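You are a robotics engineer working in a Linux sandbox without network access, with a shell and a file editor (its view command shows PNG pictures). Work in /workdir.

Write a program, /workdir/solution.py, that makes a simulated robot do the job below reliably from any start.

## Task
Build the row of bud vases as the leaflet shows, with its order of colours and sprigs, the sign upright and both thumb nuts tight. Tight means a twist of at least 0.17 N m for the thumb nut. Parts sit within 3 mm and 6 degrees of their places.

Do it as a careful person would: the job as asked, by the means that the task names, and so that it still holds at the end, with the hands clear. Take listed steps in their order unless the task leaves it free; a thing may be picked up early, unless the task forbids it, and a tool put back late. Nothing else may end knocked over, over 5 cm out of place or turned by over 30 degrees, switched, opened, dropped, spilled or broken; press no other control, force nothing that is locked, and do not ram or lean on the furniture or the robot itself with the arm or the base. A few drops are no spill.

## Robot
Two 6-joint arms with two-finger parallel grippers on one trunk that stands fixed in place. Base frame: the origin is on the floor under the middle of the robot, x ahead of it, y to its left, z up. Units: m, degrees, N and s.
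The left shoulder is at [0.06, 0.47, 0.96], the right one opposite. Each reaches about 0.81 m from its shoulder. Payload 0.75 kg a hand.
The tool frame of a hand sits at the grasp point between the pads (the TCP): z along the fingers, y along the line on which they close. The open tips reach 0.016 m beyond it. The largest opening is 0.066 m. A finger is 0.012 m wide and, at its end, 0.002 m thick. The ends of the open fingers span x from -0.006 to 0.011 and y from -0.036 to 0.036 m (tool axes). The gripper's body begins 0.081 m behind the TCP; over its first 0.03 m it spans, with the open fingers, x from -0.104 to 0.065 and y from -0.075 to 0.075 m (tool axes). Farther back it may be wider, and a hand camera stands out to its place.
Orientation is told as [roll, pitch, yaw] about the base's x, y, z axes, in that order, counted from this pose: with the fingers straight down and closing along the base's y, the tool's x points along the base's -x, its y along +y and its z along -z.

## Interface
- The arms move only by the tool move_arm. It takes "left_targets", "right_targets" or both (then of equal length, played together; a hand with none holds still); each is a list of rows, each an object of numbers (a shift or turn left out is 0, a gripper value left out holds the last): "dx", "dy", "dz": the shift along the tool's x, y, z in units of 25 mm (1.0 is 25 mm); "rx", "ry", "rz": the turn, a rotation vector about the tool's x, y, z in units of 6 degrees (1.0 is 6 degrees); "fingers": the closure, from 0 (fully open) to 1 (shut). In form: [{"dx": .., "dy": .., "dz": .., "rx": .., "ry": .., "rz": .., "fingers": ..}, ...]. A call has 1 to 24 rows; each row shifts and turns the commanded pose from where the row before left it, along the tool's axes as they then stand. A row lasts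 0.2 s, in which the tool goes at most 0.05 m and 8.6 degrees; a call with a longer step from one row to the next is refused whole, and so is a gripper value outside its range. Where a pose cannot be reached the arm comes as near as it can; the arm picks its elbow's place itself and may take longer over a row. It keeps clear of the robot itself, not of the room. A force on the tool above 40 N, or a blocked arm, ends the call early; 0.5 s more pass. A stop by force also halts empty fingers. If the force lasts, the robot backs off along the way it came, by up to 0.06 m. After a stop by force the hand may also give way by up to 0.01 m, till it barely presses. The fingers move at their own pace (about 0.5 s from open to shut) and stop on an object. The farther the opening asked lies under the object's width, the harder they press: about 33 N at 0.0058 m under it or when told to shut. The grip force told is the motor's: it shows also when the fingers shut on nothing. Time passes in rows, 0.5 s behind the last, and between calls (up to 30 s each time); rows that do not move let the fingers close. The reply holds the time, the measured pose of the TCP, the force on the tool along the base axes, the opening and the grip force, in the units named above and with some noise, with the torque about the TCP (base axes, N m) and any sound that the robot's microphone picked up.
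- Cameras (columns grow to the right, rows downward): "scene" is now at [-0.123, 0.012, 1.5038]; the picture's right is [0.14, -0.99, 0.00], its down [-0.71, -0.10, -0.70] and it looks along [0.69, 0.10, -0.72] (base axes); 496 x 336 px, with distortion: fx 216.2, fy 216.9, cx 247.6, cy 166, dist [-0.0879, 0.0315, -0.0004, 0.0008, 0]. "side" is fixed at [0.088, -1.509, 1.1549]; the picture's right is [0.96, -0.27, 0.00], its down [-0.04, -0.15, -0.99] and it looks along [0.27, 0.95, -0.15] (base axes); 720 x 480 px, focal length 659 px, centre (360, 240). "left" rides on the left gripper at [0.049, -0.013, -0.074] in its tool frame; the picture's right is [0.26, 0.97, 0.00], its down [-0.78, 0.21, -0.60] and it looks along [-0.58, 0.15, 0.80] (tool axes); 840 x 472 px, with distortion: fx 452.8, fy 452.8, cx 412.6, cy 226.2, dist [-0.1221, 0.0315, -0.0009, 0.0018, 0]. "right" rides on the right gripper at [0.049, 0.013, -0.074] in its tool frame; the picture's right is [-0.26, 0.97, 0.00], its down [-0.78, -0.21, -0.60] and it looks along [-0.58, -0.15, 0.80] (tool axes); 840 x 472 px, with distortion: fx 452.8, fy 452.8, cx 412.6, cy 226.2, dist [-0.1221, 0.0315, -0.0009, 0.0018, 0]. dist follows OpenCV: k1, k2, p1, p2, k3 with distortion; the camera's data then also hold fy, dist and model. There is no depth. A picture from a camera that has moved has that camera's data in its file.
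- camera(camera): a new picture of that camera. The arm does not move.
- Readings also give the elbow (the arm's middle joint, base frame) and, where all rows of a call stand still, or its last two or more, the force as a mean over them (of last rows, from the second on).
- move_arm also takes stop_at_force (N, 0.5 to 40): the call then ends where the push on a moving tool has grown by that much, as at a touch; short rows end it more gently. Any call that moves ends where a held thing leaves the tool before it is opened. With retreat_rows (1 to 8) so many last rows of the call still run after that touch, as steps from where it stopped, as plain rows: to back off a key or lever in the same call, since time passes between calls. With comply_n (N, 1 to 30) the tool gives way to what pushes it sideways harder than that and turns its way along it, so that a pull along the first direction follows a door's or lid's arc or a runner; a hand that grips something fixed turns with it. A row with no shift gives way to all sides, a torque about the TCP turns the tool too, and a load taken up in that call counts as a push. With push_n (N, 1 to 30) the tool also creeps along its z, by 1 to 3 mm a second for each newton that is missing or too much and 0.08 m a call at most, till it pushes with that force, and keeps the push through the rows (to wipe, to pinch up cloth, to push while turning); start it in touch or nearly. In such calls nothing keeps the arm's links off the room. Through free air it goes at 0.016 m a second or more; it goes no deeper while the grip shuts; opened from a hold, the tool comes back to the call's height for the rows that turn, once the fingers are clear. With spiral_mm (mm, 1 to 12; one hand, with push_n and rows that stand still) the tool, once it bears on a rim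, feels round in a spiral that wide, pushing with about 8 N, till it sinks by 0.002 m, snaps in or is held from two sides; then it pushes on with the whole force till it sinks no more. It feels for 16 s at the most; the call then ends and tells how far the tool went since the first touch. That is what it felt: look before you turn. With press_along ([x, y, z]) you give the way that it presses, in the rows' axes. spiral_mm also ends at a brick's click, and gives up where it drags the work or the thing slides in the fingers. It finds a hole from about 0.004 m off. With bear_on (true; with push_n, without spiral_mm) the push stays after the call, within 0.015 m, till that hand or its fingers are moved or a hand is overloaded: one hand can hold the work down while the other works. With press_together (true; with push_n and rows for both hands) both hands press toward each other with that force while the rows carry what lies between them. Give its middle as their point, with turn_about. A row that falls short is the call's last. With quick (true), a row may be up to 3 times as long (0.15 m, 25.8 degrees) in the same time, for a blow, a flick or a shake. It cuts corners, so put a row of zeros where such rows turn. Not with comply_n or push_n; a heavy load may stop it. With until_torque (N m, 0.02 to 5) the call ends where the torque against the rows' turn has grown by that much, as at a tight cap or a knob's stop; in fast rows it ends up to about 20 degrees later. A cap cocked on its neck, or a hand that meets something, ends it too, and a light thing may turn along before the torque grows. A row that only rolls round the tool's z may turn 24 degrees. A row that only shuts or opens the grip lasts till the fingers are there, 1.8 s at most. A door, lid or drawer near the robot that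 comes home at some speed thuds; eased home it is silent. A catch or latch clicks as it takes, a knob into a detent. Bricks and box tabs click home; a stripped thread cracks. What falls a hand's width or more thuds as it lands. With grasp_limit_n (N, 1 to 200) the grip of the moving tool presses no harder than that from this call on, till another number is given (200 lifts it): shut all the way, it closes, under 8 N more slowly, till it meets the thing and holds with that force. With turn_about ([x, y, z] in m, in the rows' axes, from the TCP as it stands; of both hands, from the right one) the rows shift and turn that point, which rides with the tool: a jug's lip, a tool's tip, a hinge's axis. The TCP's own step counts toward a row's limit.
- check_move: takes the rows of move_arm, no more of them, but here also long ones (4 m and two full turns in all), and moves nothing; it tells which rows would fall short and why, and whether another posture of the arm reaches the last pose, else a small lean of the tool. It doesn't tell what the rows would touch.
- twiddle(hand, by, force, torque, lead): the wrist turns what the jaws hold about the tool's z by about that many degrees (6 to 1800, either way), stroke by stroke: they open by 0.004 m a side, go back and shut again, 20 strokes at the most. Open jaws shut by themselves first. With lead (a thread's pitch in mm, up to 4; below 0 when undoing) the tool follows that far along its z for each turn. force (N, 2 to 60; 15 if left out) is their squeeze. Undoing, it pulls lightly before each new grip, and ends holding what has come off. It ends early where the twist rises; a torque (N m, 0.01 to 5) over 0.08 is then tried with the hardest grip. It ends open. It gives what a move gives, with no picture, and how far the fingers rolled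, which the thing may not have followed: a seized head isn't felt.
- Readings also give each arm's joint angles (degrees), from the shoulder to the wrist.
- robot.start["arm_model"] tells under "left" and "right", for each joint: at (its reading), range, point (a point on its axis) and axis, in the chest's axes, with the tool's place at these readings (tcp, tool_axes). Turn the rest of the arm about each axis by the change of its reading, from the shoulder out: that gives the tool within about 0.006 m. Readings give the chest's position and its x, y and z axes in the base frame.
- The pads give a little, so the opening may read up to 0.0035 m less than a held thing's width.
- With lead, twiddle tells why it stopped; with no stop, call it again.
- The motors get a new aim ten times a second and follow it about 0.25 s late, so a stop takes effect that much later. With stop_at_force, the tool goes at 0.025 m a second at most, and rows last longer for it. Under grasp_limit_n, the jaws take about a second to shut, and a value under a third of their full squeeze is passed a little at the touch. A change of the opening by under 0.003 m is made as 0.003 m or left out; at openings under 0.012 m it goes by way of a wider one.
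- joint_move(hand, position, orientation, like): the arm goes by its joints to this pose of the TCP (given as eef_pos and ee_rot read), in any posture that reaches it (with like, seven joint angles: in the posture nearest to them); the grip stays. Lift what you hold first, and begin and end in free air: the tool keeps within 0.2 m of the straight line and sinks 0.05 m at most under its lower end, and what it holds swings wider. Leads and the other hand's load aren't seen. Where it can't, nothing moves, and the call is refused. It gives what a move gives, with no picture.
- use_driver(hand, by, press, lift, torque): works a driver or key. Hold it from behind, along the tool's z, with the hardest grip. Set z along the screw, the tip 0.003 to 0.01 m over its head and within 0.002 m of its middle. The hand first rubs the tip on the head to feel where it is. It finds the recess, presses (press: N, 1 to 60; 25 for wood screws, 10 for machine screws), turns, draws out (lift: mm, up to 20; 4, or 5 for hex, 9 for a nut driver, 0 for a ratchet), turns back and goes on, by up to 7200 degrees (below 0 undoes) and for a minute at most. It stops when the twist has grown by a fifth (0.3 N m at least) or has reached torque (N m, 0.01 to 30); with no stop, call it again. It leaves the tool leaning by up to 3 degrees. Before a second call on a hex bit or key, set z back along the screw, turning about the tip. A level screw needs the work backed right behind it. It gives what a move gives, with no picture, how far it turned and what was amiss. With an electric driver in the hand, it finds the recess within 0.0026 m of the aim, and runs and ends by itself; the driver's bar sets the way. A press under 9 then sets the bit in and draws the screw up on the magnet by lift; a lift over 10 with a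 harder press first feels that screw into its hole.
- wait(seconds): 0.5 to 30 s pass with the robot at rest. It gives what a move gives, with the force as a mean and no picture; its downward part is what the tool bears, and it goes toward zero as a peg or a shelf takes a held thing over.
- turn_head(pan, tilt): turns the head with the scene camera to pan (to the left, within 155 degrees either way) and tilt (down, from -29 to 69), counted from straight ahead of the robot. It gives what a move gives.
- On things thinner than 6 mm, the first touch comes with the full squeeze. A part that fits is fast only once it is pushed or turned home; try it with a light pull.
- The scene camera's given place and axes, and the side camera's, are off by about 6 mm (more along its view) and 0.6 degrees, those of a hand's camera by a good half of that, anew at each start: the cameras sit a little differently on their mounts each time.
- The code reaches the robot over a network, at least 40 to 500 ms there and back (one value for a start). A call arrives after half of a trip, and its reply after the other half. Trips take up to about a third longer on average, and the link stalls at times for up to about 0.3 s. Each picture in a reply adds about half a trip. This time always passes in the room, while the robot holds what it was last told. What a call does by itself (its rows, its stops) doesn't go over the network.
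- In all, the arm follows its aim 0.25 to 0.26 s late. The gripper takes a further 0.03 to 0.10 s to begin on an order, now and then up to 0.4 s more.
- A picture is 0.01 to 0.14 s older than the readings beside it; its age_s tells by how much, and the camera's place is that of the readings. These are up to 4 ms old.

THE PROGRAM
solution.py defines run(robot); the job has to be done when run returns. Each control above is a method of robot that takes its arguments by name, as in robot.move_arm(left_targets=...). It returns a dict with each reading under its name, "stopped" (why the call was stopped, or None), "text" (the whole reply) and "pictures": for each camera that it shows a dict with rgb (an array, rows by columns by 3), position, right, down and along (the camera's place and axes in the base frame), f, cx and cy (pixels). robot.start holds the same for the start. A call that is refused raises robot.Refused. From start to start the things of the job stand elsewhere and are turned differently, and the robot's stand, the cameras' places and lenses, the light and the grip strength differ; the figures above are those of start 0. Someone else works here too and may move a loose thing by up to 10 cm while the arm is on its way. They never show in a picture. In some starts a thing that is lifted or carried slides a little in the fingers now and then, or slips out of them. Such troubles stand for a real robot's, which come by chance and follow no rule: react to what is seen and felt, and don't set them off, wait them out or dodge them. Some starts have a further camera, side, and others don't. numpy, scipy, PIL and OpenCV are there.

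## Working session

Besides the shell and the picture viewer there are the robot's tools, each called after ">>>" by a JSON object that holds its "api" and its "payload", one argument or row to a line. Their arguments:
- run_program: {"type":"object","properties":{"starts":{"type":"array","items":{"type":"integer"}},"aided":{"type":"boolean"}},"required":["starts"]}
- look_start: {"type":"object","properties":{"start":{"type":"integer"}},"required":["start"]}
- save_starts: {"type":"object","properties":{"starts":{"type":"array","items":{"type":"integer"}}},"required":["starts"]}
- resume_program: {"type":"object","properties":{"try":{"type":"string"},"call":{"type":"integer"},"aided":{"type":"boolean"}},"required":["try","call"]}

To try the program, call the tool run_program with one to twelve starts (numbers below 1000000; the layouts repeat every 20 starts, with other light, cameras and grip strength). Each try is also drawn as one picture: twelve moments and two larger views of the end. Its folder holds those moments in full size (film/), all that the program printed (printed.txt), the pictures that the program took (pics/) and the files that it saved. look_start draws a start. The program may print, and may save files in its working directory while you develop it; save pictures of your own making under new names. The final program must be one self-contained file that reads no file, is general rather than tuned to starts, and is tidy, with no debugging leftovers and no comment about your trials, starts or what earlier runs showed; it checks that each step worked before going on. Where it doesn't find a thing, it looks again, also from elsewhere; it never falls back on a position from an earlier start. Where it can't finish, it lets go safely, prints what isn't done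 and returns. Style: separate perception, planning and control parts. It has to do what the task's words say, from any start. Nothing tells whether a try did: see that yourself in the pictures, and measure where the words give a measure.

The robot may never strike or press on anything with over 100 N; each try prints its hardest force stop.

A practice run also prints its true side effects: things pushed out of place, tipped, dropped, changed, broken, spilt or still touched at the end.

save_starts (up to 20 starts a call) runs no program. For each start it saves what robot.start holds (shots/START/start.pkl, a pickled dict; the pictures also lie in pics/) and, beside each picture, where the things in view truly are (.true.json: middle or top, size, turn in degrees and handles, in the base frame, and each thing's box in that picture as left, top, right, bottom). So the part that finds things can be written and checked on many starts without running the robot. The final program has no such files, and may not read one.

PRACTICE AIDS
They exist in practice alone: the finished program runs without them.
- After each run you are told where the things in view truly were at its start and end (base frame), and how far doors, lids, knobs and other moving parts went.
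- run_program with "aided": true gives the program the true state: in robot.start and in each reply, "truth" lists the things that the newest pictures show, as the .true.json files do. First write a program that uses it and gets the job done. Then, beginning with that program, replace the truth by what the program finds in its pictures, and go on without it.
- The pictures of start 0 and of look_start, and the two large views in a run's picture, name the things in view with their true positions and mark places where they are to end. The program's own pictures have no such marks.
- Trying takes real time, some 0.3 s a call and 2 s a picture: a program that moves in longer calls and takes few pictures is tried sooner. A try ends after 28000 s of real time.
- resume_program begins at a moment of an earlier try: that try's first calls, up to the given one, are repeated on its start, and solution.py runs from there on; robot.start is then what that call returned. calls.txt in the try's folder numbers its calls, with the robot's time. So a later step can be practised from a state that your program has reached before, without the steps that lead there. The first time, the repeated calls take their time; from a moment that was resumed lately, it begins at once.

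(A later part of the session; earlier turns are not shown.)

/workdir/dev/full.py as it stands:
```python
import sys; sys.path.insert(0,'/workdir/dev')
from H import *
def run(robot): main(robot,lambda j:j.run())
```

```bash
cd /workdir; sed -n 135,400p src/i_plan.py; cat src/k_scout.py
```

```text
    base, seats = world.base, {}
    post_foot, vase_foot = BASE_HEIGHT - SOCKET_DEPTH, BASE_HEIGHT - SEAT_DEPTH
    for post, nut, y in zip(world.posts, world.nuts, SOCKET_YS):
        seats[post] = Seat(base, at(ROW_X, y, post_foot), SOCKET_DEPTH, 8)
        seats[nut] = Seat(post, at(0, 0, POST_SHOULDER + RAIL_HEIGHT), NUT_TRAVEL)
    for vase, y in zip(world.vases, SEAT_YS):
        seats[vase] = Seat(base, at(ROW_X, y, vase_foot), SEAT_DEPTH, 4)
    for sprig, k in zip(world.sprigs, itertools.chain(*SPRIG_SEATS.values())):
        seats[sprig] = Seat(world.vases[k], at(0, 0, VASE_FLOOR), VASE_HEIGHT - VASE_FLOOR, slack=16)
    # The sign goes in leaning forward, which keeps the knuckles off the vases behind it.
    seats[world.sign] = Seat(base, at(SLOT_X, 0, BASE_HEIGHT - SLOT_DEPTH), SLOT_DEPTH, 5, lean=-4)
    shoulders = post_foot + POST_SHOULDER
    seats[world.rail] = Seat(base, at(ROW_X, 0, shoulders), vase_foot + VASE_HEIGHT - shoulders, 5)
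    return seats


def backed(tool, distance):
    return tool @ pose(-Z * distance)


@cache
def gripper_points(opening):
    """Points over the gripper's outside, in the tool's axes."""
    points = []
    for sign in (1, -1):
        sections = finger_sections(sign) * MM + Y * sign * opening / 2
        sections = np.concatenate([sections, (sections + np.roll(sections, 1, axis=1)) / 2], axis=1)
        points += [*np.linspace(sections[0], sections[1], 9), *np.linspace(*sections[2:], 3)]
    for low, high in GRIPPER_BLOCKS:
        block = lattice(*(np.linspace(a, b, (b - a) // 22 + 2) for a, b in zip(low, high)))
        points.append(block[((block == low) | (block == high)).any(1)] * MM)
    return np.vstack(points)


class Planner:
    WRIST_REACH = 0.598
    STOPOVER_COST = 3
    STOPOVER_YS = (-20, -250, 210, 20, -60, 70, -110)

    def __init__(self, world):
        self.world = world

    @staticmethod
    def strain(hand, tool):
        """Zero for an easy posture, growing toward the arm's limits, infinite beyond them."""
        readings = (hand.angles_for(tool) - hand.errors[:6]) / DEG
        _, shoulder, elbow, forearm, pitch, roll = np.abs(readings)
        if shoulder > 69 or not 32 < elbow < 150 or forearm > 115 or not 14 < pitch < 120 or roll > 155:
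            return np.inf
        return (max(0, shoulder / 2.5 - 26) ** 2 + max(0, 3 - elbow / 20) ** 2
                + max(0, 2.3 - pitch / 15) ** 2 + (forearm / 148) ** 2 + (roll / 148) ** 2)

    def obstacles(self, *ignored):
        """A part that is lost counts where it was last."""
        world = self.world
        bodies = (world.surroundings, world.clutter, world.platform, world.tray,
                  *world.racks.values(), *world.parts)
        return [body for body in bodies
                if (body.located or body.parent) and not any(map(body.rides_on, ignored))]

    @staticmethod
    def clearance(tools, points, obstacles, enough):
        """The least gap, up to enough, between points that ride on the tool and the obstacles."""
        points = np.vstack([carry(tool, points) for tool in tools])
        for body in obstacles:
            local, corners = carry(inverse(body.pose), points), body.shape.corners
            near = ((local > corners.min(0) - enough) & (local < corners.max(0) + enough)).all(1)
            if near.any():
                enough = min(enough, body.shape.gaps(local[near]).min())
            if enough < -2 * MM:
                break
        return enough

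    def room(self, hand, tools, enough):
        """The clearance of a hand, with what it holds, from the things."""
        held, points = self.world.held_by(hand), gripper_points(hand.opening)
        if held:
            points = np.vstack([points, carry(held.local, held.shape.surface())])
        return self.clearance(tools, points, self.obstacles(hand), enough)

    def elbow_room(self, hand, tools, enough):
        """The clearance of a hand and its forearm from the other arm."""
        other, forearm = self.world.other(hand).solids, hand.forearm
        enough = self.clearance(tools, gripper_points(hand.opening), other, enough)
        return self.clearance(map(forearm.pose_for, tools), forearm.shape.surface(), other, enough)

    def viewpoint(self, hand, target, distance, swing=0, tilt=20):
        """A reachable, clear pose that shows target beside the fingers, as near as can be to the
        one asked for; swing, from the arm's own line, and tilt are in degrees."""
        outward, other = target - hand.shoulder, self.world.other(hand)
        line = np.arctan2(outward[1], outward[0])
        sight = unit((-0.45, 0.12 * SIDES[hand.side], 0.9))
        changes = lattice(np.arange(0, 0.3, 0.02), around(60, 15), around(45, 15))
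        for farther, swung, tilted in changes[np.argsort(np.abs(changes) @ (500, 1, 1))]:
            axes = hand_axes(line + (swing + swung) * DEG, (tilt + tilted) * DEG)
            tool = pose(target - axes @ (hand.camera.local[:3, 3] + (distance + farther) * sight), axes)
            sight_line = np.linspace(hand.camera.local[:3, 3], carry(inverse(tool), target), 30)
            if (self.strain(hand, tool) < 3 and self.room(hand, [tool], 0.03) > 0.025
                    and self.elbow_room(hand, [tool], 0.05) > 0.045
                    and self.clearance([tool], sight_line, (other, other.forearm), MM) > 0):
                return tool
        return None

    def next_move(self, part, origin, goal):
        """The first move on the best way to a goal, with as few stopovers on the table as will do."""
        handling, reach, ahead = HANDLING[part.kind], cache(partial(self._reach, part)), {goal: 0.0}

        def best_from(start, opening=handling.openings[0], cramped=False):
            moves = []
            for seat, hand in itertools.product(ahead, self.world.hands.values()):
                for hold in [*handling.holds, *(() if seat is goal else handling.makeshifts)]:
                    placing, turn = reach(seat, hand, hold, handling.openings[seat is goal])
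                    if placing < np.inf:
                        taking, taken = reach(start, hand, hold, opening, cramped)
                        if taking < np.inf:
                            moves.append(Move(hand, replace(hold, tool=taken @ hold.tool), seat,
                                              turn @ taken.T, (opening + hold.wider) * MM,
                                              taking + hold.cost + placing + ahead[seat]))
            return min(moves, key=lambda move: move.cost, default=None)

        standing, lying = self._stopovers(part)
        for stops in ([], standing, standing + lying, standing + lying, lying):
            onward = {stop: best_from(stop) for stop in stops}
            ahead.update({stop: move.cost + self.STOPOVER_COST for stop, move in onward.items() if move})
            if move := best_from(origin):
                return move
        return (best_from(origin, (handling.openings[0] + handling.width) / 2 + 2, True)
                or best_from(origin, handling.width + 3, True))

    def set_down(self, part, hold, seats):
        """The move to the first of the seats, or else a stopover, that suits a part as it is held.
        The last resort is to lower it onto the table as it hangs."""
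        hold, hanging = replace(hold, tool=inverse(part.local)), pose(axes=FINGERS_DOWN) @ part.local
        hanging[2, 3] -= min(carry(hanging, part.shape.surface())[:, 2].min(), -0.018)
        for seat in itertools.chain(seats, *self._stopovers(part),
                                    self._free_seats(part, hanging, self.STOPOVER_YS)):
            cost, turn = self._reach(part, seat, part.parent, hold, HANDLING[part.kind].openings[1])
            if cost < np.inf:
                return Move(part.parent, hold, seat, turn)
        return None

    def _reach(self, part, seat, hand, hold, opening, cramped=False):
        """The cost of a hold at a seat, with its ways in and out, and the part's best turn for it.
        In a cramped place the fingers may brush past things."""
        lift, options = seat.depth + HOVER, []
        for angle in HANDLING[part.kind].turns:
            turn = level_pose(0, 0, 0, angle * DEG)
            tool = seat.entry @ turn @ hold.tool
            if tool[2, 2] < -0.1 and abs(tool[2, 1]) < (0.72 if cramped else 0.3):
                strain = max(self.strain(hand, shifted(tool, Z * up)) for up in (0, lift))
                strain += 0.3 * self.strain(hand, backed(tool, APPROACH)) + (tool[2, 1] / 0.25) ** 2
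                options.append((strain + self._intrusion(tool) / (1.5 * MM), tool, turn))
        others = self.obstacles(part, *[self.world.clutter] * cramped)
        best, points = (np.inf, None), gripper_points((opening + hold.wider) * MM)
        for strain, tool, turn in sorted(options, key=lambda option: option[0]):
            if strain >= best[0]:
                break
            way = [backed(tool, APPROACH * share) for share in (0, 0.2, 0.5, 1)]
            way += [shifted(tool, Z * lift * share) for share in (0.2, 0.5, 1)]
            gap = self.clearance(way, points, others, 0.012)
            if gap > -MM:  # the quicker ways down and up need more room
                shafts = [shifted(way[k], Z * up) for k in (3, -1) for up in np.arange(0.012, 0.14, 0.012)]
                gap = self.clearance(shafts, points, others, gap + 4 * MM) - 4 * MM
            cost = strain + 3 * (1 - gap / 0.012) ** 2
            if gap > (-MM if cramped else MM) and cost < best[0]:
                best = cost, turn
        return best

    def _intrusion(self, tool):
        """How far the pads reach in among the things beside the tray, which they might pinch."""
        clutter = self.world.clutter
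        return max(0, -clutter.shape.gaps(carry(inverse(clutter.pose) @ tool, [PAD]))[0])

    def _stopovers(self, part):
        """Seats on the table before the tray: those to stand a part on, and those to lay it on."""
        stops = [], []
        heights = {pitch: height for pitch, height, _ in reversed(RESTS[part.kind]) if pitch <= 90}
        for pitch, height in heights.items():
            ys = self.STOPOVER_YS[:3] if pitch else self.STOPOVER_YS
            for turn in range(0, 360, 30) if pitch else (0,):
                stops[pitch > 0].extend(self._free_seats(part, resting(part, pitch, height, turn), ys))
        return stops

    def _free_seats(self, part, attitude, ys):
        points, others = part.shape.surface(), self.obstacles(part, self.world.surroundings)
        x = -192 * MM - carry(attitude, points)[:, 0].max()
        for y in ys:
            seat = Seat(self.world.tray, shifted(attitude, (x, y * MM, -TRAY_HEIGHT * MM)), slack=8)
            if (part.held or not seat.holds(part)) and self.clearance([seat.pose], points, others, 0.03) > 0.02:
                yield seat

    def origin(self, part):
        """The seat that a part is in now."""
        depth = (self.rise(part) - HOVER) / MM
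        return Seat(part.parent, part.local, depth, 2, 3) if depth else Seat(part.parent, part.local, slack=8)

    def rise(self, part):
        """How far a part has to be lifted to come free of a rack or seat."""
        points, others = part.shape.surface(), self.obstacles(part)
        caught = [up + 4 * MM for up in np.arange(0, 0.1, 4 * MM)
                  if self.clearance([shifted(part.pose, Z * up)], points, others, MM) < -2 * MM]
        return HOVER + max(caught, default=0)

    def straight(self, hand, start, goal, step):
        """Joint angles along a straight line, at most step apart, drawn in where it is too far."""
        gap, path = difference(goal, start), []
        count = int(max(length(gap[:3]), length(gap[3:]) * 0.3) / step) + 1
        for k in range(count):
            tool = blend(start, goal, (k + 1) / count)
            wrist = backed(tool, Chain.LINKS[4:, 2].sum())[:3, 3] - hand.parent.position
            excess = length(wrist[:2]) - np.sqrt(max(self.WRIST_REACH ** 2 - wrist[2] ** 2, 0.01))
            path.append(hand.angles_for(shifted(tool, -unit(wrist * (1, 1, 0)) * max(excess, 0))))
        return path

    def route(self, hand, goal, margin):
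        """Joint angles up, across and down to a tool pose, as low as the things between allow."""
        start, best = hand.pose, (0, None)
        shortfall = margin - self.elbow_room(hand, [start], margin)
        for height in [0, *(max(start[2, 3], goal[2, 3]) + np.arange(0, 0.22, 0.015))]:
            first, last = (shifted(end, Z * max(0, height - end[2, 3])) for end in (start, goal))
            up = self.straight(hand, start, first, 0.015)
            down = self.straight(hand, last, last, 1) + self.straight(hand, last, goal, 0.015)
            count = int(np.abs((down[0] - up[-1]) * (0.7, 0.7, 0.5, 0.3, 0.3, 0.3)).max() / 0.02) + 3
            across = np.linspace(up[-1], down[0], count)[1:-1]
            path = [*up, *across, down[0], *down]
            gap = min(self.room(hand, list(map(hand.tool_at, across)), margin),
                      self.elbow_room(hand, list(map(hand.tool_at, path)), margin) + shortfall)
            if gap > best[0] + MM:
                best = gap, path
            if gap > margin - MM:
                break
        return best[1]


# =====================================================================================
# Skills: taking the cameras to where things can be seen
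# =====================================================================================

class Scout:
    # Target on the tray in mm, distance in m, swing and tilt in degrees and opening in mm, for the
    # left hand. The postures differ enough to tell the errors of the arm's joints apart.
    SURVEY = ((-10, 310, 0.38, 0, 0, 66), (-50, 310, 0.32, 35, 15, 66), (-30, 130, 0.30, -25, 0, 66),
              (-68, -20, 0.26, 10, 30, 45), (-68, 120, 0.22, 45, 10, 45))

    def __init__(self, link, world, planner, arms):
        self.link, self.world, self.planner, self.arms = link, world, planner, arms
        self.eyes = Eyes(link, world)
        self.cleared = set()  # parts that were missed in this step, and yet were in their places

    def park(self, hand):
        rest = pose(hand.shoulder + (0.26, 0.04 * SIDES[hand.side], 0.06), FINGERS_DOWN)
        if length(rest[:3, 3] - hand.position) > 0.05:
            self.arms[hand].travel(rest, 0.04)

    def use(self, hand):
        """The arm of a hand, with the other one out of its way."""
        self.park(self.world.other(hand))
        return self.arms[hand]

    def survey(self):
        """Finds the tray and the parts on it, and calibrates both arms against them."""
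        blank = self.world.state()
        for pan, shift in ((0, 0), (8, 35), (-8, -35), (15, 70)):
            view = self._find_tray(pan)
            if self.world.tray.located:
                self.eyes.find(view, self.world.base, upright=True)
                self.eyes.expect_in_racks()
                if all(self._calibrate(hand, shift) for hand in self.arms):
                    return
            self.world.restore(blank)
        raise Setback("the pictures of the tray do not agree")

    def _find_tray(self, pan):
        for hand in self.arms:
            self.park(hand)
        self.link.call("turn_head", pan=pan, tilt=48)
        return self.eyes.find_tray()

    def _calibrate(self, hand, shift):
        world, arm, sign, agreements = self.world, self.use(hand), SIDES[hand.side], []
        for x, y, distance, swing, tilt, opening in self.SURVEY:
            target = world.tray.at(x, sign * (y - shift), 25)[:3, 3]
            arm.travel(self.planner.viewpoint(hand, target, distance, sign * swing, tilt), 0.04, opening * MM)
            view = self.eyes.look(hand, at_fingers=True)
            agreements.append(view.agreement())
            for part in (world.base, world.rail, *(world.vases if sign > 0 else world.nuts)):
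                if agreements[-1] > 0.6 and (not part.located or view.evidence[part].refutes):
                    part.located = False
                    self.eyes.find(view, part, upright=True)
        log("agreements", np.round(agreements, 2))
        return min(np.median(agreements[-3:]), agreements[-1]) > 0.6

    def view(self, hand, target, distance, swing=0, tilt=20):
        self.arms[hand].travel(self.planner.viewpoint(hand, target, distance, swing, tilt), 0.03,
                               None if self.world.held_by(hand) else FULL_OPENING)
        return self.eyes.track(hand)

    def nearest_hand(self, target):
        hand = min(self.arms, key=lambda hand: length(target - hand.shoulder)
                   + bool(self.world.held_by(hand)))
        self.use(hand)
        return hand

    def require(self, view, *parts):
        """Gives up as lost the named parts that a view does not confirm, and any that it refutes."""
        lost = [part for part in self.world.parts if part in view.evidence
                and not part.held and not view.evidence[part].confirms
                and (part in parts or (view.evidence[part].refutes and part not in self.cleared))]
        lost = [part for part in lost if not view.refit(part, rockings(part), pose(part.position))]
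        if lost:
            log("LOST", [(part.name, view.evidence[part]) for part in lost])
            for part in lost:
                part.located = False
            raise Setback("not seen where expected: " + ", ".join(part.name for part in lost))

    def find_lost(self):
        if self.world.lost() and not self._tray_in_place():
            self._find_tray(0)
            if not self._tray_in_place():
                raise Setback("the tray is not where it is thought to be")
        for part in self.world.lost():
            self.find(part)

    def _tray_in_place(self):
        ends = [self.world.tray.at(-20, y, 25)[:3, 3] for y in (-300, 300)]
        return max(self.view(self.nearest_hand(end), end, 0.38, 0, 0).agreement() for end in ends) > 0.55

    def find(self, part):
        """Looks for a part about where it was last, then all over the tray and the table before it."""
        tray, former = self.world.tray, (part.parent, part.local)
        spots = list(carry(tray.pose, lattice((-0.14, 0.05), around(0.36, 0.18), (0,))))
        if part.parent is not None:
            last = np.r_[part.middle[:2], tray.position[2]]
            spots = [last, last] + sorted(spots, key=lambda spot: length(spot - last))
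        for spot, swing in zip(spots, itertools.cycle((0, 40, -30))):
            view = self.view(self.nearest_hand(spot), spot, 0.32, swing, 0)
            if spot is spots[0] and former[0] is not None:
                self.world.put(part, *former, rockings(part)[0], pose(part.position))
                view.fit([part])
                if view.evidence[part].convinces and self.examine(part):
                    self.cleared.add(part)
                    return
                part.located = False
            if self.eyes.find(view, part) and self.examine(part):
                return
            part.located = False
        raise Setback(f"the {part.name} is nowhere to be seen")

    def examine(self, part):
        """Looks at a part closely from three sides; tells whether it is really there."""
        views, loose = [], part.parent is self.world.tray and self.world.riders(part) == [part]
        for still, swing in zip(self.world.stills, (-35, 35, 0)):
            middle = part.middle
            self.world.unsettle(part, sliding(2.5, 3) if loose else sliding(0.4, 0.4), pose(middle))
            view = self.view(self.nearest_hand(middle), middle, 0.17 + part.shape.size / 2, swing, 10)
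            if view.evidence[part].edges < 0.65:
                view.refit(part, (sliding(3, 4), *rockings(part), spread(5, 8)), pose(middle), 0.12)
            if view.evidence[part].refutes:
                return False
            view.freeze(still)
            views.append(view)
        if loose:
            self.eyes.decide(views, part)
        log("examined", part.name, d6(difference(part.pose, np.eye(4))), [(e.samples, round(e.edges, 2), round(e.colour, 2), round(v.overlap(part), 2)) for v in views for e in [v.evidence[part]]])
        views = [view for view in views if view.evidence[part].samples >= 25]
        return (any(view.evidence[part].convinces for view in views)
                and all(view.evidence[part].confirms for view in views)
                and (not loose or np.mean([view.merit(part) for view in views]) > 0.78))
```

```bash
cd /workdir; cp solution.py dev/built036.txt; cp dev/full.py solution.py; rm -rf runs/004_* runs/007_* runs/008_* runs/019_* runs/021_* runs/022_* runs/024_* runs/025_* runs/029_* runs/032_*; du -sh runs
```

```text
3.6G	runs
```

>>> {"api": "run_program", "payload": {
  "starts": [178,179,180,181,182,183,184,185,186,187,188,189]
}}

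```text
start 178: the program ran to its end; ended at 1994 s after 882 calls; force stops 0; side effects: none; picture: runs/037_start178/film.png
truly, at the start (base frame, m): vase stand base middle [0.457, 0.022, 0.761], turned -90.0 degrees; square post middle [0.492, -0.243, 0.799], turned -90.0 degrees; square post middle [0.492, -0.323, 0.799], turned -90.0 degrees; red bud vase middle [0.582, 0.277, 0.796], turned -90.0 degrees; money plant sprig middle [0.656, -0.235, 0.835], turned -90.0 degrees; orange bud vase middle [0.497, 0.277, 0.796], turned -40.0 degrees; yellow silk flower middle [0.58, -0.231, 0.824], turned -90.0 degrees; white bud vase middle [0.582, 0.342, 0.796], turned 10.0 degrees; money plant sprig middle [0.656, -0.295, 0.835], turned -90.0 degrees; green bud vase middle [0.497, 0.407, 0.796], turned 60.0 degrees; yellow silk flower middle [0.58, -0.291, 0.824], turned -90.0 degrees; blue bud vase middle [0.582, 0.407, 0.796], turned 110.0 degrees; money plant sprig middle [0.656, -0.355, 0.835], turned -90.0 degrees; purple bud vase middle [0.497, 0.342, 0.796], turned 160.0 degrees; yellow silk flower middle [0.58, -0.351, 0.824], turned -90.0 degrees; neck rail middle [0.587, 0.022, 0.768], turned -90.0 degrees
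truly, at the end (base frame, m): vase stand base middle [0.454, 0.022, 0.761], turned -90.0 degrees; square post middle [0.466, 0.2, 0.805], turned 88.0 degrees; square post middle [0.467, -0.155, 0.805], turned -92.0 degrees; red bud vase middle [0.466, 0.158, 0.811], turned -114.0 degrees; money plant sprig middle [0.473, -0.06, 0.856], turned -62.0 degrees; orange bud vase middle [0.467, 0.103, 0.811], turned -68.0 degrees; yellow silk flower middle [0.464, -0.11, 0.845], turned -65.0 degrees; white bud vase middle [0.467, 0.049, 0.811], turned -37.0 degrees; money plant sprig middle [0.472, 0.045, 0.856], turned -85.0 degrees; green bud vase middle [0.467, -0.005, 0.811], turned -31.0 degrees; yellow silk flower middle [0.468, -0.007, 0.845], turned 162.0 degrees; blue bud vase middle [0.467, -0.059, 0.811], turned -1.0 degrees; money plant sprig middle [0.463, 0.15, 0.856], turned -133.0 degrees; purple bud vase middle [0.466, -0.112, 0.811], turned 41.0 degrees; yellow silk flower middle [0.469, 0.102, 0.845], turned -172.0 degrees; neck rail middle [0.467, 0.021, 0.843], turned -90.0 degrees
a nut is tight: it took 0.24 N m
a nut is tight: it took 0.26 N m
place the flower sprig: not seen where expected: flower sprig
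done

start 179: the program ran to its end; ended at 2178 s after 905 calls; force stops 0; side effects: none; picture: runs/037_start179/film.png
truly, at the start (base frame, m): vase stand base middle [0.457, 0.022, 0.761], turned -90.0 degrees; square post middle [0.492, -0.243, 0.799], turned -90.0 degrees; square post middle [0.492, -0.323, 0.799], turned -90.0 degrees; red bud vase middle [0.582, 0.277, 0.796], turned -90.0 degrees; money plant sprig middle [0.656, -0.235, 0.835], turned -90.0 degrees; orange bud vase middle [0.497, 0.277, 0.796], turned -40.0 degrees; yellow silk flower middle [0.58, -0.231, 0.824], turned -90.0 degrees; white bud vase middle [0.582, 0.342, 0.796], turned 10.0 degrees; money plant sprig middle [0.656, -0.295, 0.835], turned -90.0 degrees; green bud vase middle [0.497, 0.407, 0.796], turned 60.0 degrees; yellow silk flower middle [0.58, -0.291, 0.824], turned -90.0 degrees; blue bud vase middle [0.582, 0.407, 0.796], turned 110.0 degrees; money plant sprig middle [0.656, -0.355, 0.835], turned -90.0 degrees; purple bud vase middle [0.497, 0.342, 0.796], turned 160.0 degrees; yellow silk flower middle [0.58, -0.351, 0.824], turned -90.0 degrees; neck rail middle [0.587, 0.022, 0.768], turned -90.0 degrees
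truly, at the end (base frame, m): vase stand base middle [0.456, 0.021, 0.761], turned -90.0 degrees; square post middle [0.469, 0.198, 0.805], turned 88.0 degrees; square post middle [0.467, -0.156, 0.805], turned -92.0 degrees; red bud vase middle [0.469, 0.156, 0.811], turned -134.0 degrees; money plant sprig middle [0.472, -0.067, 0.855], turned -59.0 degrees; orange bud vase middle [0.468, 0.102, 0.811], turned -68.0 degrees; yellow silk flower middle [0.466, -0.113, 0.845], turned -64.0 degrees; white bud vase middle [0.469, 0.048, 0.811], turned -37.0 degrees; money plant sprig middle [0.474, 0.042, 0.856], turned -78.0 degrees; green bud vase middle [0.468, -0.006, 0.811], turned -16.0 degrees; yellow silk flower middle [0.47, -0.007, 0.845], turned 160.0 degrees; blue bud vase middle [0.468, -0.06, 0.811], turned 16.0 degrees; money plant sprig middle [0.466, 0.148, 0.856], turned -139.0 degrees; purple bud vase middle [0.468, -0.114, 0.811], turned 41.0 degrees; yellow silk flower middle [0.47, 0.099, 0.845], turned -167.0 degrees; neck rail middle [0.469, 0.02, 0.843], turned -90.0 degrees
place the white vase: stopped in row 4 (left hand): the held thing left the tool
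a nut is tight: it took 0.22 N m
a nut is tight: it took 0.22 N m
done

start 180: the program ran to its end; ended at 2318 s after 901 calls; force stops 0; side effects: none; picture: runs/037_start180/film.png
truly, at the start (base frame, m): vase stand base middle [0.457, 0.022, 0.761], turned -90.0 degrees; square post middle [0.492, -0.243, 0.799], turned -90.0 degrees; square post middle [0.492, -0.323, 0.799], turned -90.0 degrees; red bud vase middle [0.582, 0.277, 0.796], turned -90.0 degrees; money plant sprig middle [0.656, -0.235, 0.835], turned -90.0 degrees; orange bud vase middle [0.497, 0.277, 0.796], turned -40.0 degrees; yellow silk flower middle [0.58, -0.231, 0.824], turned -90.0 degrees; white bud vase middle [0.582, 0.342, 0.796], turned 10.0 degrees; money plant sprig middle [0.656, -0.295, 0.835], turned -90.0 degrees; green bud vase middle [0.497, 0.407, 0.796], turned 60.0 degrees; yellow silk flower middle [0.58, -0.291, 0.824], turned -90.0 degrees; blue bud vase middle [0.582, 0.407, 0.796], turned 110.0 degrees; money plant sprig middle [0.656, -0.355, 0.835], turned -90.0 degrees; purple bud vase middle [0.497, 0.342, 0.796], turned 160.0 degrees; yellow silk flower middle [0.58, -0.351, 0.824], turned -90.0 degrees; neck rail middle [0.587, 0.022, 0.768], turned -90.0 degrees
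truly, at the end (base frame, m): vase stand base middle [0.456, 0.023, 0.761], turned -90.0 degrees; square post middle [0.468, 0.201, 0.805], turned 89.0 degrees; square post middle [0.468, -0.154, 0.805], turned -92.0 degrees; red bud vase middle [0.468, 0.158, 0.811], turned -132.0 degrees; money plant sprig middle [0.474, -0.061, 0.856], turned -52.0 degrees; orange bud vase middle [0.468, 0.104, 0.811], turned -60.0 degrees; yellow silk flower middle [0.466, -0.103, 0.907], turned -89.0 degrees; white bud vase middle [0.467, 0.051, 0.811], turned -36.0 degrees; money plant sprig middle [0.471, 0.044, 0.856], turned -87.0 degrees; green bud vase middle [0.467, -0.004, 0.811], turned 47.0 degrees; yellow silk flower middle [0.47, -0.004, 0.845], turned 160.0 degrees; blue bud vase middle [0.467, -0.057, 0.811], turned 81.0 degrees; money plant sprig middle [0.466, 0.15, 0.856], turned -131.0 degrees; purple bud vase middle [0.468, -0.113, 0.811], turned -166.0 degrees; yellow silk flower middle [0.469, 0.101, 0.845], turned -169.0 degrees; neck rail middle [0.467, 0.023, 0.843], turned -90.0 degrees
a nut is tight: it took 0.24 N m
a nut is tight: it took 0.24 N m
place the flower sprig: stopped in row 4 (right hand): the held thing left the tool
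done

start 181: the program ran to its end; ended at 2387 s after 905 calls; force stops 0; side effects: none; picture: runs/037_start181/film.png
truly, at the start (base frame, m): vase stand base middle [0.457, 0.022, 0.761], turned -90.0 degrees; square post middle [0.492, -0.243, 0.799], turned -90.0 degrees; square post middle [0.492, -0.323, 0.799], turned -90.0 degrees; red bud vase middle [0.582, 0.277, 0.796], turned -90.0 degrees; money plant sprig middle [0.656, -0.235, 0.835], turned -90.0 degrees; orange bud vase middle [0.497, 0.277, 0.796], turned -40.0 degrees; yellow silk flower middle [0.58, -0.231, 0.824], turned -90.0 degrees; white bud vase middle [0.582, 0.342, 0.796], turned 10.0 degrees; money plant sprig middle [0.656, -0.295, 0.835], turned -90.0 degrees; green bud vase middle [0.497, 0.407, 0.796], turned 60.0 degrees; yellow silk flower middle [0.58, -0.291, 0.824], turned -90.0 degrees; blue bud vase middle [0.582, 0.407, 0.796], turned 110.0 degrees; money plant sprig middle [0.656, -0.355, 0.835], turned -90.0 degrees; purple bud vase middle [0.497, 0.342, 0.796], turned 160.0 degrees; yellow silk flower middle [0.58, -0.351, 0.824], turned -90.0 degrees; neck rail middle [0.587, 0.022, 0.768], turned -90.0 degrees
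truly, at the end (base frame, m): vase stand base middle [0.457, 0.022, 0.761], turned -90.0 degrees; square post middle [0.469, 0.199, 0.805], turned 88.0 degrees; square post middle [0.469, -0.156, 0.805], turned -92.0 degrees; red bud vase middle [0.469, 0.157, 0.811], turned -135.0 degrees; money plant sprig middle [0.464, -0.064, 0.856], turned 176.0 degrees; orange bud vase middle [0.469, 0.102, 0.811], turned -62.0 degrees; yellow silk flower middle [0.469, -0.117, 0.845], turned -70.0 degrees; white bud vase middle [0.469, 0.048, 0.811], turned -37.0 degrees; money plant sprig middle [0.466, 0.041, 0.856], turned -142.0 degrees; green bud vase middle [0.469, -0.006, 0.811], turned -30.0 degrees; yellow silk flower middle [0.471, -0.008, 0.845], turned 169.0 degrees; blue bud vase middle [0.469, -0.06, 0.811], turned 0.0 degrees; money plant sprig middle [0.465, 0.15, 0.856], turned -135.0 degrees; purple bud vase middle [0.47, -0.114, 0.811], turned 41.0 degrees; yellow silk flower middle [0.47, 0.099, 0.845], turned -168.0 degrees; neck rail middle [0.469, 0.022, 0.843], turned -90.0 degrees
a nut is tight: it took 0.24 N m
a nut is tight: it took 0.26 N m
done

start 182: the program ran to its end; ended at 2073 s after 870 calls; force stops 0; side effects: none; picture: runs/037_start182/film.png
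truly, at the start (base frame, m): vase stand base middle [0.457, 0.022, 0.761], turned -90.0 degrees; square post middle [0.492, -0.243, 0.799], turned -90.0 degrees; square post middle [0.492, -0.323, 0.799], turned -90.0 degrees; red bud vase middle [0.582, 0.277, 0.796], turned -90.0 degrees; money plant sprig middle [0.656, -0.235, 0.835], turned -90.0 degrees; orange bud vase middle [0.497, 0.277, 0.796], turned -40.0 degrees; yellow silk flower middle [0.58, -0.231, 0.824], turned -90.0 degrees; white bud vase middle [0.582, 0.342, 0.796], turned 10.0 degrees; money plant sprig middle [0.656, -0.295, 0.835], turned -90.0 degrees; green bud vase middle [0.497, 0.407, 0.796], turned 60.0 degrees; yellow silk flower middle [0.58, -0.291, 0.824], turned -90.0 degrees; blue bud vase middle [0.582, 0.407, 0.796], turned 110.0 degrees; money plant sprig middle [0.656, -0.355, 0.835], turned -90.0 degrees; purple bud vase middle [0.497, 0.342, 0.796], turned 160.0 degrees; yellow silk flower middle [0.58, -0.351, 0.824], turned -90.0 degrees; neck rail middle [0.587, 0.022, 0.768], turned -90.0 degrees
truly, at the end (base frame, m): vase stand base middle [0.458, 0.022, 0.761], turned -90.0 degrees; square post middle [0.471, 0.199, 0.805], turned 87.0 degrees; square post middle [0.469, -0.155, 0.805], turned -92.0 degrees; red bud vase middle [0.47, 0.157, 0.811], turned -127.0 degrees; money plant sprig middle [0.466, -0.062, 0.856], turned 175.0 degrees; orange bud vase middle [0.471, 0.103, 0.811], turned -56.0 degrees; yellow silk flower middle [0.473, -0.114, 0.845], turned -70.0 degrees; white bud vase middle [0.47, 0.048, 0.811], turned -22.0 degrees; money plant sprig middle [0.468, 0.042, 0.856], turned -145.0 degrees; green bud vase middle [0.47, -0.004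, 0.811], turned 50.0 degrees; yellow silk flower middle [0.472, -0.006, 0.845], turned 166.0 degrees; blue bud vase middle [0.47, -0.058, 0.811], turned 95.0 degrees; money plant sprig middle [0.468, 0.15, 0.856], turned -132.0 degrees; purple bud vase middle [0.47, -0.113, 0.811], turned -172.0 degrees; yellow silk flower middle [0.469, 0.101, 0.845], turned -170.0 degrees; neck rail middle [0.47, 0.022, 0.843], turned -90.0 degrees
a nut is tight: it took 0.24 N m
a nut is tight: it took 0.26 N m
done

start 183: the program ran to its end; ended at 2266 s after 884 calls; force stops 0; side effects: none; picture: runs/037_start183/film.png
truly, at the start (base frame, m): vase stand base middle [0.457, 0.022, 0.761], turned -90.0 degrees; square post middle [0.492, -0.243, 0.799], turned -90.0 degrees; square post middle [0.492, -0.323, 0.799], turned -90.0 degrees; red bud vase middle [0.582, 0.277, 0.796], turned -90.0 degrees; money plant sprig middle [0.656, -0.235, 0.835], turned -90.0 degrees; orange bud vase middle [0.497, 0.277, 0.796], turned -40.0 degrees; yellow silk flower middle [0.58, -0.231, 0.824], turned -90.0 degrees; white bud vase middle [0.582, 0.342, 0.796], turned 10.0 degrees; money plant sprig middle [0.656, -0.295, 0.835], turned -90.0 degrees; green bud vase middle [0.497, 0.407, 0.796], turned 60.0 degrees; yellow silk flower middle [0.58, -0.291, 0.824], turned -90.0 degrees; blue bud vase middle [0.582, 0.407, 0.796], turned 110.0 degrees; money plant sprig middle [0.656, -0.355, 0.835], turned -90.0 degrees; purple bud vase middle [0.497, 0.342, 0.796], turned 160.0 degrees; yellow silk flower middle [0.58, -0.351, 0.824], turned -90.0 degrees; neck rail middle [0.587, 0.022, 0.768], turned -90.0 degrees
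truly, at the end (base frame, m): vase stand base middle [0.456, 0.021, 0.761], turned -90.0 degrees; square post middle [0.467, 0.198, 0.805], turned 89.0 degrees; square post middle [0.468, -0.156, 0.805], turned -92.0 degrees; red bud vase middle [0.468, 0.156, 0.811], turned -133.0 degrees; money plant sprig middle [0.47, -0.066, 0.856], turned -57.0 degrees; orange bud vase middle [0.468, 0.102, 0.811], turned -57.0 degrees; yellow silk flower middle [0.465, -0.111, 0.845], turned -67.0 degrees; white bud vase middle [0.468, 0.048, 0.811], turned -36.0 degrees; money plant sprig middle [0.472, 0.041, 0.855], turned -61.0 degrees; green bud vase middle [0.467, -0.006, 0.811], turned 48.0 degrees; yellow silk flower middle [0.47, -0.008, 0.845], turned 171.0 degrees; blue bud vase middle [0.467, -0.059, 0.811], turned 12.0 degrees; money plant sprig middle [0.465, 0.149, 0.856], turned -133.0 degrees; purple bud vase middle [0.468, -0.114, 0.811], turned 41.0 degrees; yellow silk flower middle [0.47, 0.1, 0.845], turned -167.0 degrees; neck rail middle [0.468, 0.021, 0.843], turned -90.0 degrees
start the left nut: stopped in row 5 (right hand): the held thing left the tool
a nut is tight: it took 0.26 N m
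a nut is tight: it took 0.26 N m
done

start 184: the program ran to its end; ended at 1950 s after 874 calls; force stops 0; side effects: none; picture: runs/037_start184/film.png
truly, at the start (base frame, m): vase stand base middle [0.457, 0.022, 0.761], turned -90.0 degrees; square post middle [0.492, -0.243, 0.799], turned -90.0 degrees; square post middle [0.492, -0.323, 0.799], turned -90.0 degrees; red bud vase middle [0.582, 0.277, 0.796], turned -90.0 degrees; money plant sprig middle [0.656, -0.235, 0.835], turned -90.0 degrees; orange bud vase middle [0.497, 0.277, 0.796], turned -40.0 degrees; yellow silk flower middle [0.58, -0.231, 0.824], turned -90.0 degrees; white bud vase middle [0.582, 0.342, 0.796], turned 10.0 degrees; money plant sprig middle [0.656, -0.295, 0.835], turned -90.0 degrees; green bud vase middle [0.497, 0.407, 0.796], turned 60.0 degrees; yellow silk flower middle [0.58, -0.291, 0.824], turned -90.0 degrees; blue bud vase middle [0.582, 0.407, 0.796], turned 110.0 degrees; money plant sprig middle [0.656, -0.355, 0.835], turned -90.0 degrees; purple bud vase middle [0.497, 0.342, 0.796], turned 160.0 degrees; yellow silk flower middle [0.58, -0.351, 0.824], turned -90.0 degrees; neck rail middle [0.587, 0.022, 0.768], turned -90.0 degrees
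truly, at the end (base frame, m): vase stand base middle [0.458, 0.022, 0.761], turned -90.0 degrees; square post middle [0.47, 0.199, 0.805], turned 87.0 degrees; square post middle [0.47, -0.155, 0.805], turned -92.0 degrees; red bud vase middle [0.471, 0.157, 0.811], turned -133.0 degrees; money plant sprig middle [0.477, -0.063, 0.856], turned -56.0 degrees; orange bud vase middle [0.47, 0.104, 0.811], turned -66.0 degrees; yellow silk flower middle [0.473, -0.112, 0.845], turned -69.0 degrees; white bud vase middle [0.47, 0.05, 0.811], turned -36.0 degrees; money plant sprig middle [0.473, 0.042, 0.856], turned -79.0 degrees; green bud vase middle [0.47, -0.005, 0.811], turned 47.0 degrees; yellow silk flower middle [0.473, -0.006, 0.845], turned 162.0 degrees; blue bud vase middle [0.47, -0.058, 0.811], turned 96.0 degrees; money plant sprig middle [0.469, 0.15, 0.856], turned -131.0 degrees; purple bud vase middle [0.47, -0.113, 0.811], turned -171.0 degrees; yellow silk flower middle [0.467, 0.103, 0.845], turned -169.0 degrees; neck rail middle [0.47, 0.022, 0.843], turned -90.0 degrees
a nut is tight: it took 0.24 N m
a nut is tight: it took 0.26 N m
done

start 185: the program ran to its end; ended at 2137 s after 932 calls; force stops 0; side effects: none; picture: runs/037_start185/film.png
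truly, at the start (base frame, m): vase stand base middle [0.457, 0.022, 0.761], turned -90.0 degrees; square post middle [0.492, -0.243, 0.799], turned -90.0 degrees; square post middle [0.492, -0.323, 0.799], turned -90.0 degrees; red bud vase middle [0.582, 0.277, 0.796], turned -90.0 degrees; money plant sprig middle [0.656, -0.235, 0.835], turned -90.0 degrees; orange bud vase middle [0.497, 0.277, 0.796], turned -40.0 degrees; yellow silk flower middle [0.58, -0.231, 0.824], turned -90.0 degrees; white bud vase middle [0.582, 0.342, 0.796], turned 10.0 degrees; money plant sprig middle [0.656, -0.295, 0.835], turned -90.0 degrees; green bud vase middle [0.497, 0.407, 0.796], turned 60.0 degrees; yellow silk flower middle [0.58, -0.291, 0.824], turned -90.0 degrees; blue bud vase middle [0.582, 0.407, 0.796], turned 110.0 degrees; money plant sprig middle [0.656, -0.355, 0.835], turned -90.0 degrees; purple bud vase middle [0.497, 0.342, 0.796], turned 160.0 degrees; yellow silk flower middle [0.58, -0.351, 0.824], turned -90.0 degrees; neck rail middle [0.587, 0.022, 0.768], turned -90.0 degrees
truly, at the end (base frame, m): vase stand base middle [0.457, 0.023, 0.761], turned -90.0 degrees; square post middle [0.469, 0.2, 0.805], turned 88.0 degrees; square post middle [0.47, -0.154, 0.805], turned -91.0 degrees; red bud vase middle [0.469, 0.158, 0.811], turned -118.0 degrees; money plant sprig middle [0.476, -0.062, 0.856], turned -60.0 degrees; orange bud vase middle [0.468, 0.104, 0.811], turned -68.0 degrees; yellow silk flower middle [0.467, -0.111, 0.845], turned -67.0 degrees; white bud vase middle [0.469, 0.05, 0.811], turned -22.0 degrees; money plant sprig middle [0.473, 0.046, 0.856], turned -90.0 degrees; green bud vase middle [0.469, -0.003, 0.811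], turned -36.0 degrees; yellow silk flower middle [0.471, -0.003, 0.845], turned 169.0 degrees; blue bud vase middle [0.469, -0.058, 0.811], turned 4.0 degrees; money plant sprig middle [0.465, 0.15, 0.856], turned -120.0 degrees; purple bud vase middle [0.47, -0.113, 0.811], turned 63.0 degrees; yellow silk flower middle [0.466, 0.102, 0.845], turned -164.0 degrees; neck rail middle [0.469, 0.022, 0.843], turned -90.0 degrees
start the right nut: not seen where expected: nut
a nut is tight: it took 0.26 N m
a nut is tight: it took 0.26 N m
place the money plant sprig: not seen where expected: flower sprig
done

start 186: the program ran to its end; ended at 2245 s after 938 calls; force stops 0; side effects: none; picture: runs/037_start186/film.png
truly, at the start (base frame, m): vase stand base middle [0.457, 0.022, 0.761], turned -90.0 degrees; square post middle [0.492, -0.243, 0.799], turned -90.0 degrees; square post middle [0.492, -0.323, 0.799], turned -90.0 degrees; red bud vase middle [0.582, 0.277, 0.796], turned -90.0 degrees; money plant sprig middle [0.656, -0.235, 0.835], turned -90.0 degrees; orange bud vase middle [0.497, 0.277, 0.796], turned -40.0 degrees; yellow silk flower middle [0.58, -0.23, 0.824], turned -90.0 degrees; white bud vase middle [0.582, 0.342, 0.796], turned 10.0 degrees; money plant sprig middle [0.656, -0.295, 0.835], turned -90.0 degrees; green bud vase middle [0.497, 0.407, 0.796], turned 60.0 degrees; yellow silk flower middle [0.58, -0.29, 0.824], turned -90.0 degrees; blue bud vase middle [0.582, 0.407, 0.796], turned 110.0 degrees; money plant sprig middle [0.656, -0.355, 0.835], turned -90.0 degrees; purple bud vase middle [0.497, 0.342, 0.796], turned 160.0 degrees; yellow silk flower middle [0.58, -0.35, 0.824], turned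 -90.0 degrees; neck rail middle [0.587, 0.022, 0.768], turned -90.0 degrees
truly, at the end (base frame, m): vase stand base middle [0.457, 0.022, 0.761], turned -90.0 degrees; square post middle [0.469, 0.199, 0.805], turned 87.0 degrees; square post middle [0.468, -0.155, 0.805], turned -92.0 degrees; red bud vase middle [0.47, 0.157, 0.811], turned -113.0 degrees; money plant sprig middle [0.475, -0.06, 0.856], turned -62.0 degrees; orange bud vase middle [0.47, 0.103, 0.811], turned -68.0 degrees; yellow silk flower middle [0.468, -0.116, 0.845], turned -70.0 degrees; white bud vase middle [0.47, 0.049, 0.811], turned -36.0 degrees; money plant sprig middle [0.475, 0.045, 0.856], turned -79.0 degrees; green bud vase middle [0.47, -0.005, 0.811], turned -35.0 degrees; yellow silk flower middle [0.472, -0.004, 0.845], turned 162.0 degrees; blue bud vase middle [0.469, -0.059, 0.811], turned 6.0 degrees; money plant sprig middle [0.466, 0.15, 0.856], turned -135.0 degrees; purple bud vase middle [0.468, -0.114, 0.811], turned 42.0 degrees; yellow silk flower middle [0.471, 0.101, 0.845], turned -167.0 degrees; neck rail middle [0.47, 0.021, 0.843], turned -90.0 degrees
tighten the right nut: stopped in row 4 (right hand): the held thing left the tool
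a nut is tight: it took 0.24 N m
a nut is tight: it took 0.26 N m
done

start 187: the program ran to its end; ended at 2038 s after 928 calls; force stops 0; side effects: none; picture: runs/037_start187/film.png
truly, at the start (base frame, m): vase stand base middle [0.457, 0.022, 0.761], turned -90.0 degrees; square post middle [0.492, -0.243, 0.799], turned -90.0 degrees; square post middle [0.492, -0.323, 0.799], turned -90.0 degrees; red bud vase middle [0.582, 0.277, 0.796], turned -90.0 degrees; money plant sprig middle [0.656, -0.235, 0.835], turned -90.0 degrees; orange bud vase middle [0.497, 0.277, 0.796], turned -40.0 degrees; yellow silk flower middle [0.58, -0.23, 0.824], turned -90.0 degrees; white bud vase middle [0.582, 0.342, 0.796], turned 10.0 degrees; money plant sprig middle [0.656, -0.295, 0.835], turned -90.0 degrees; green bud vase middle [0.497, 0.407, 0.796], turned 60.0 degrees; yellow silk flower middle [0.58, -0.29, 0.824], turned -90.0 degrees; blue bud vase middle [0.582, 0.407, 0.796], turned 110.0 degrees; money plant sprig middle [0.656, -0.355, 0.835], turned -90.0 degrees; purple bud vase middle [0.497, 0.342, 0.796], turned 160.0 degrees; yellow silk flower middle [0.58, -0.35, 0.824], turned -90.0 degrees; neck rail middle [0.587, 0.022, 0.768], turned -90.0 degrees
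truly, at the end (base frame, m): vase stand base middle [0.457, 0.022, 0.761], turned -90.0 degrees; square post middle [0.469, 0.199, 0.805], turned 87.0 degrees; square post middle [0.468, -0.155, 0.805], turned -93.0 degrees; red bud vase middle [0.469, 0.156, 0.811], turned -108.0 degrees; money plant sprig middle [0.465, -0.062, 0.856], turned 176.0 degrees; orange bud vase middle [0.469, 0.102, 0.811], turned -65.0 degrees; yellow silk flower middle [0.468, -0.114, 0.845], turned -68.0 degrees; white bud vase middle [0.469, 0.049, 0.811], turned -38.0 degrees; money plant sprig middle [0.466, 0.042, 0.856], turned -145.0 degrees; green bud vase middle [0.469, -0.006, 0.811], turned 47.0 degrees; yellow silk flower middle [0.471, -0.005, 0.845], turned 167.0 degrees; blue bud vase middle [0.468, -0.059, 0.811], turned 82.0 degrees; money plant sprig middle [0.468, 0.149, 0.856], turned -134.0 degrees; purple bud vase middle [0.468, -0.113, 0.811], turned -171.0 degrees; yellow silk flower middle [0.472, 0.103, 0.845], turned -168.0 degrees; neck rail middle [0.469, 0.021, 0.843], turned -90.0 degrees
a nut is tight: it took 0.24 N m
a nut is tight: it took 0.26 N m
done

start 188: the program ran to its end; ended at 4726 s after 1433 calls; force stops 0; side effects: none; picture: runs/037_start188/film.png
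truly, at the start (base frame, m): vase stand base middle [0.457, 0.022, 0.761], turned -90.0 degrees; square post middle [0.492, -0.243, 0.799], turned -90.0 degrees; square post middle [0.492, -0.323, 0.799], turned -90.0 degrees; red bud vase middle [0.582, 0.277, 0.796], turned -90.0 degrees; money plant sprig middle [0.656, -0.235, 0.835], turned -90.0 degrees; orange bud vase middle [0.497, 0.277, 0.796], turned -40.0 degrees; yellow silk flower middle [0.58, -0.231, 0.824], turned -90.0 degrees; white bud vase middle [0.582, 0.342, 0.796], turned 10.0 degrees; money plant sprig middle [0.656, -0.295, 0.835], turned -90.0 degrees; green bud vase middle [0.497, 0.407, 0.796], turned 60.0 degrees; yellow silk flower middle [0.58, -0.291, 0.824], turned -90.0 degrees; blue bud vase middle [0.582, 0.407, 0.796], turned 110.0 degrees; money plant sprig middle [0.656, -0.355, 0.835], turned -90.0 degrees; purple bud vase middle [0.497, 0.342, 0.796], turned 160.0 degrees; yellow silk flower middle [0.58, -0.351, 0.824], turned -90.0 degrees; neck rail middle [0.587, 0.022, 0.768], turned -90.0 degrees
truly, at the end (base frame, m): vase stand base middle [0.457, 0.022, 0.761], turned -90.0 degrees; square post middle [0.469, 0.199, 0.805], turned 91.0 degrees; square post middle [0.469, -0.155, 0.805], turned -90.0 degrees; red bud vase middle [0.469, 0.156, 0.811], turned -134.0 degrees; money plant sprig middle [0.656, -0.235, 0.835], turned -90.0 degrees; orange bud vase middle [0.47, 0.103, 0.811], turned -60.0 degrees; yellow silk flower middle [0.58, -0.231, 0.824], turned -90.0 degrees; white bud vase middle [0.469, 0.048, 0.811], turned -37.0 degrees; money plant sprig middle [0.656, -0.295, 0.835], turned -90.0 degrees; green bud vase middle [0.468, -0.005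, 0.811], turned -19.0 degrees; yellow silk flower middle [0.58, -0.291, 0.824], turned -90.0 degrees; blue bud vase middle [0.469, -0.06, 0.811], turned 97.0 degrees; money plant sprig middle [0.656, -0.355, 0.835], turned -90.0 degrees; purple bud vase middle [0.47, -0.113, 0.811], turned -170.0 degrees; yellow silk flower middle [0.58, -0.351, 0.824], turned -90.0 degrees; neck rail middle [0.468, 0.022, 0.843], turned -90.0 degrees
start the left nut: stopped in row 4 (left hand): the held thing left the tool
start the left nut: the nut is nowhere to be seen
start the left nut: the nut is nowhere to be seen
start the left nut: the nut is nowhere to be seen
start the left nut: the nut is nowhere to be seen
start the left nut: the nut is nowhere to be seen
start the left nut: the nut is nowhere to be seen
start the left nut: the nut is nowhere to be seen
start the left nut: the nut is nowhere to be seen
NOT DONE: start the left nut; start the right nut; tighten the right nut; tighten the left nut; place the money plant sprig; place the money plant sprig; place the money plant sprig; place the flower sprig; place the flower sprig; place the flower sprig; check the whole

start 189: the program ran to its end; ended at 2067 s after 864 calls; force stops 0; side effects: none; picture: runs/037_start189/film.png
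truly, at the start (base frame, m): vase stand base middle [0.457, 0.022, 0.761], turned -90.0 degrees; square post middle [0.492, -0.243, 0.799], turned -90.0 degrees; square post middle [0.492, -0.323, 0.799], turned -90.0 degrees; red bud vase middle [0.582, 0.277, 0.796], turned -90.0 degrees; money plant sprig middle [0.656, -0.235, 0.835], turned -90.0 degrees; orange bud vase middle [0.497, 0.277, 0.796], turned -40.0 degrees; yellow silk flower middle [0.58, -0.231, 0.824], turned -90.0 degrees; white bud vase middle [0.582, 0.342, 0.796], turned 10.0 degrees; money plant sprig middle [0.656, -0.295, 0.835], turned -90.0 degrees; green bud vase middle [0.497, 0.407, 0.796], turned 60.0 degrees; yellow silk flower middle [0.58, -0.291, 0.824], turned -90.0 degrees; blue bud vase middle [0.582, 0.407, 0.796], turned 110.0 degrees; money plant sprig middle [0.656, -0.355, 0.835], turned -90.0 degrees; purple bud vase middle [0.497, 0.342, 0.796], turned 160.0 degrees; yellow silk flower middle [0.58, -0.351, 0.824], turned -90.0 degrees; neck rail middle [0.587, 0.022, 0.768], turned -90.0 degrees
truly, at the end (base frame, m): vase stand base middle [0.457, 0.022, 0.761], turned -90.0 degrees; square post middle [0.469, 0.2, 0.805], turned 88.0 degrees; square post middle [0.469, -0.155, 0.805], turned -92.0 degrees; red bud vase middle [0.468, 0.157, 0.811], turned -115.0 degrees; money plant sprig middle [0.465, -0.061, 0.856], turned 167.0 degrees; orange bud vase middle [0.469, 0.103, 0.811], turned -69.0 degrees; yellow silk flower middle [0.466, -0.111, 0.845], turned -68.0 degrees; white bud vase middle [0.47, 0.049, 0.811], turned -49.0 degrees; money plant sprig middle [0.466, 0.042, 0.856], turned -141.0 degrees; green bud vase middle [0.468, -0.004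, 0.811], turned -33.0 degrees; yellow silk flower middle [0.471, -0.003, 0.845], turned -54.0 degrees; blue bud vase middle [0.468, -0.058, 0.811], turned 4.0 degrees; money plant sprig middle [0.468, 0.149, 0.855], turned -119.0 degrees; purple bud vase middle [0.469, -0.112, 0.811], turned 69.0 degrees; yellow silk flower middle [0.467, 0.102, 0.845], turned -165.0 degrees; neck rail middle [0.469, 0.022, 0.843], turned -90.0 degrees
a nut is tight: it took 0.26 N m
a nut is tight: it took 0.26 N m
done
```

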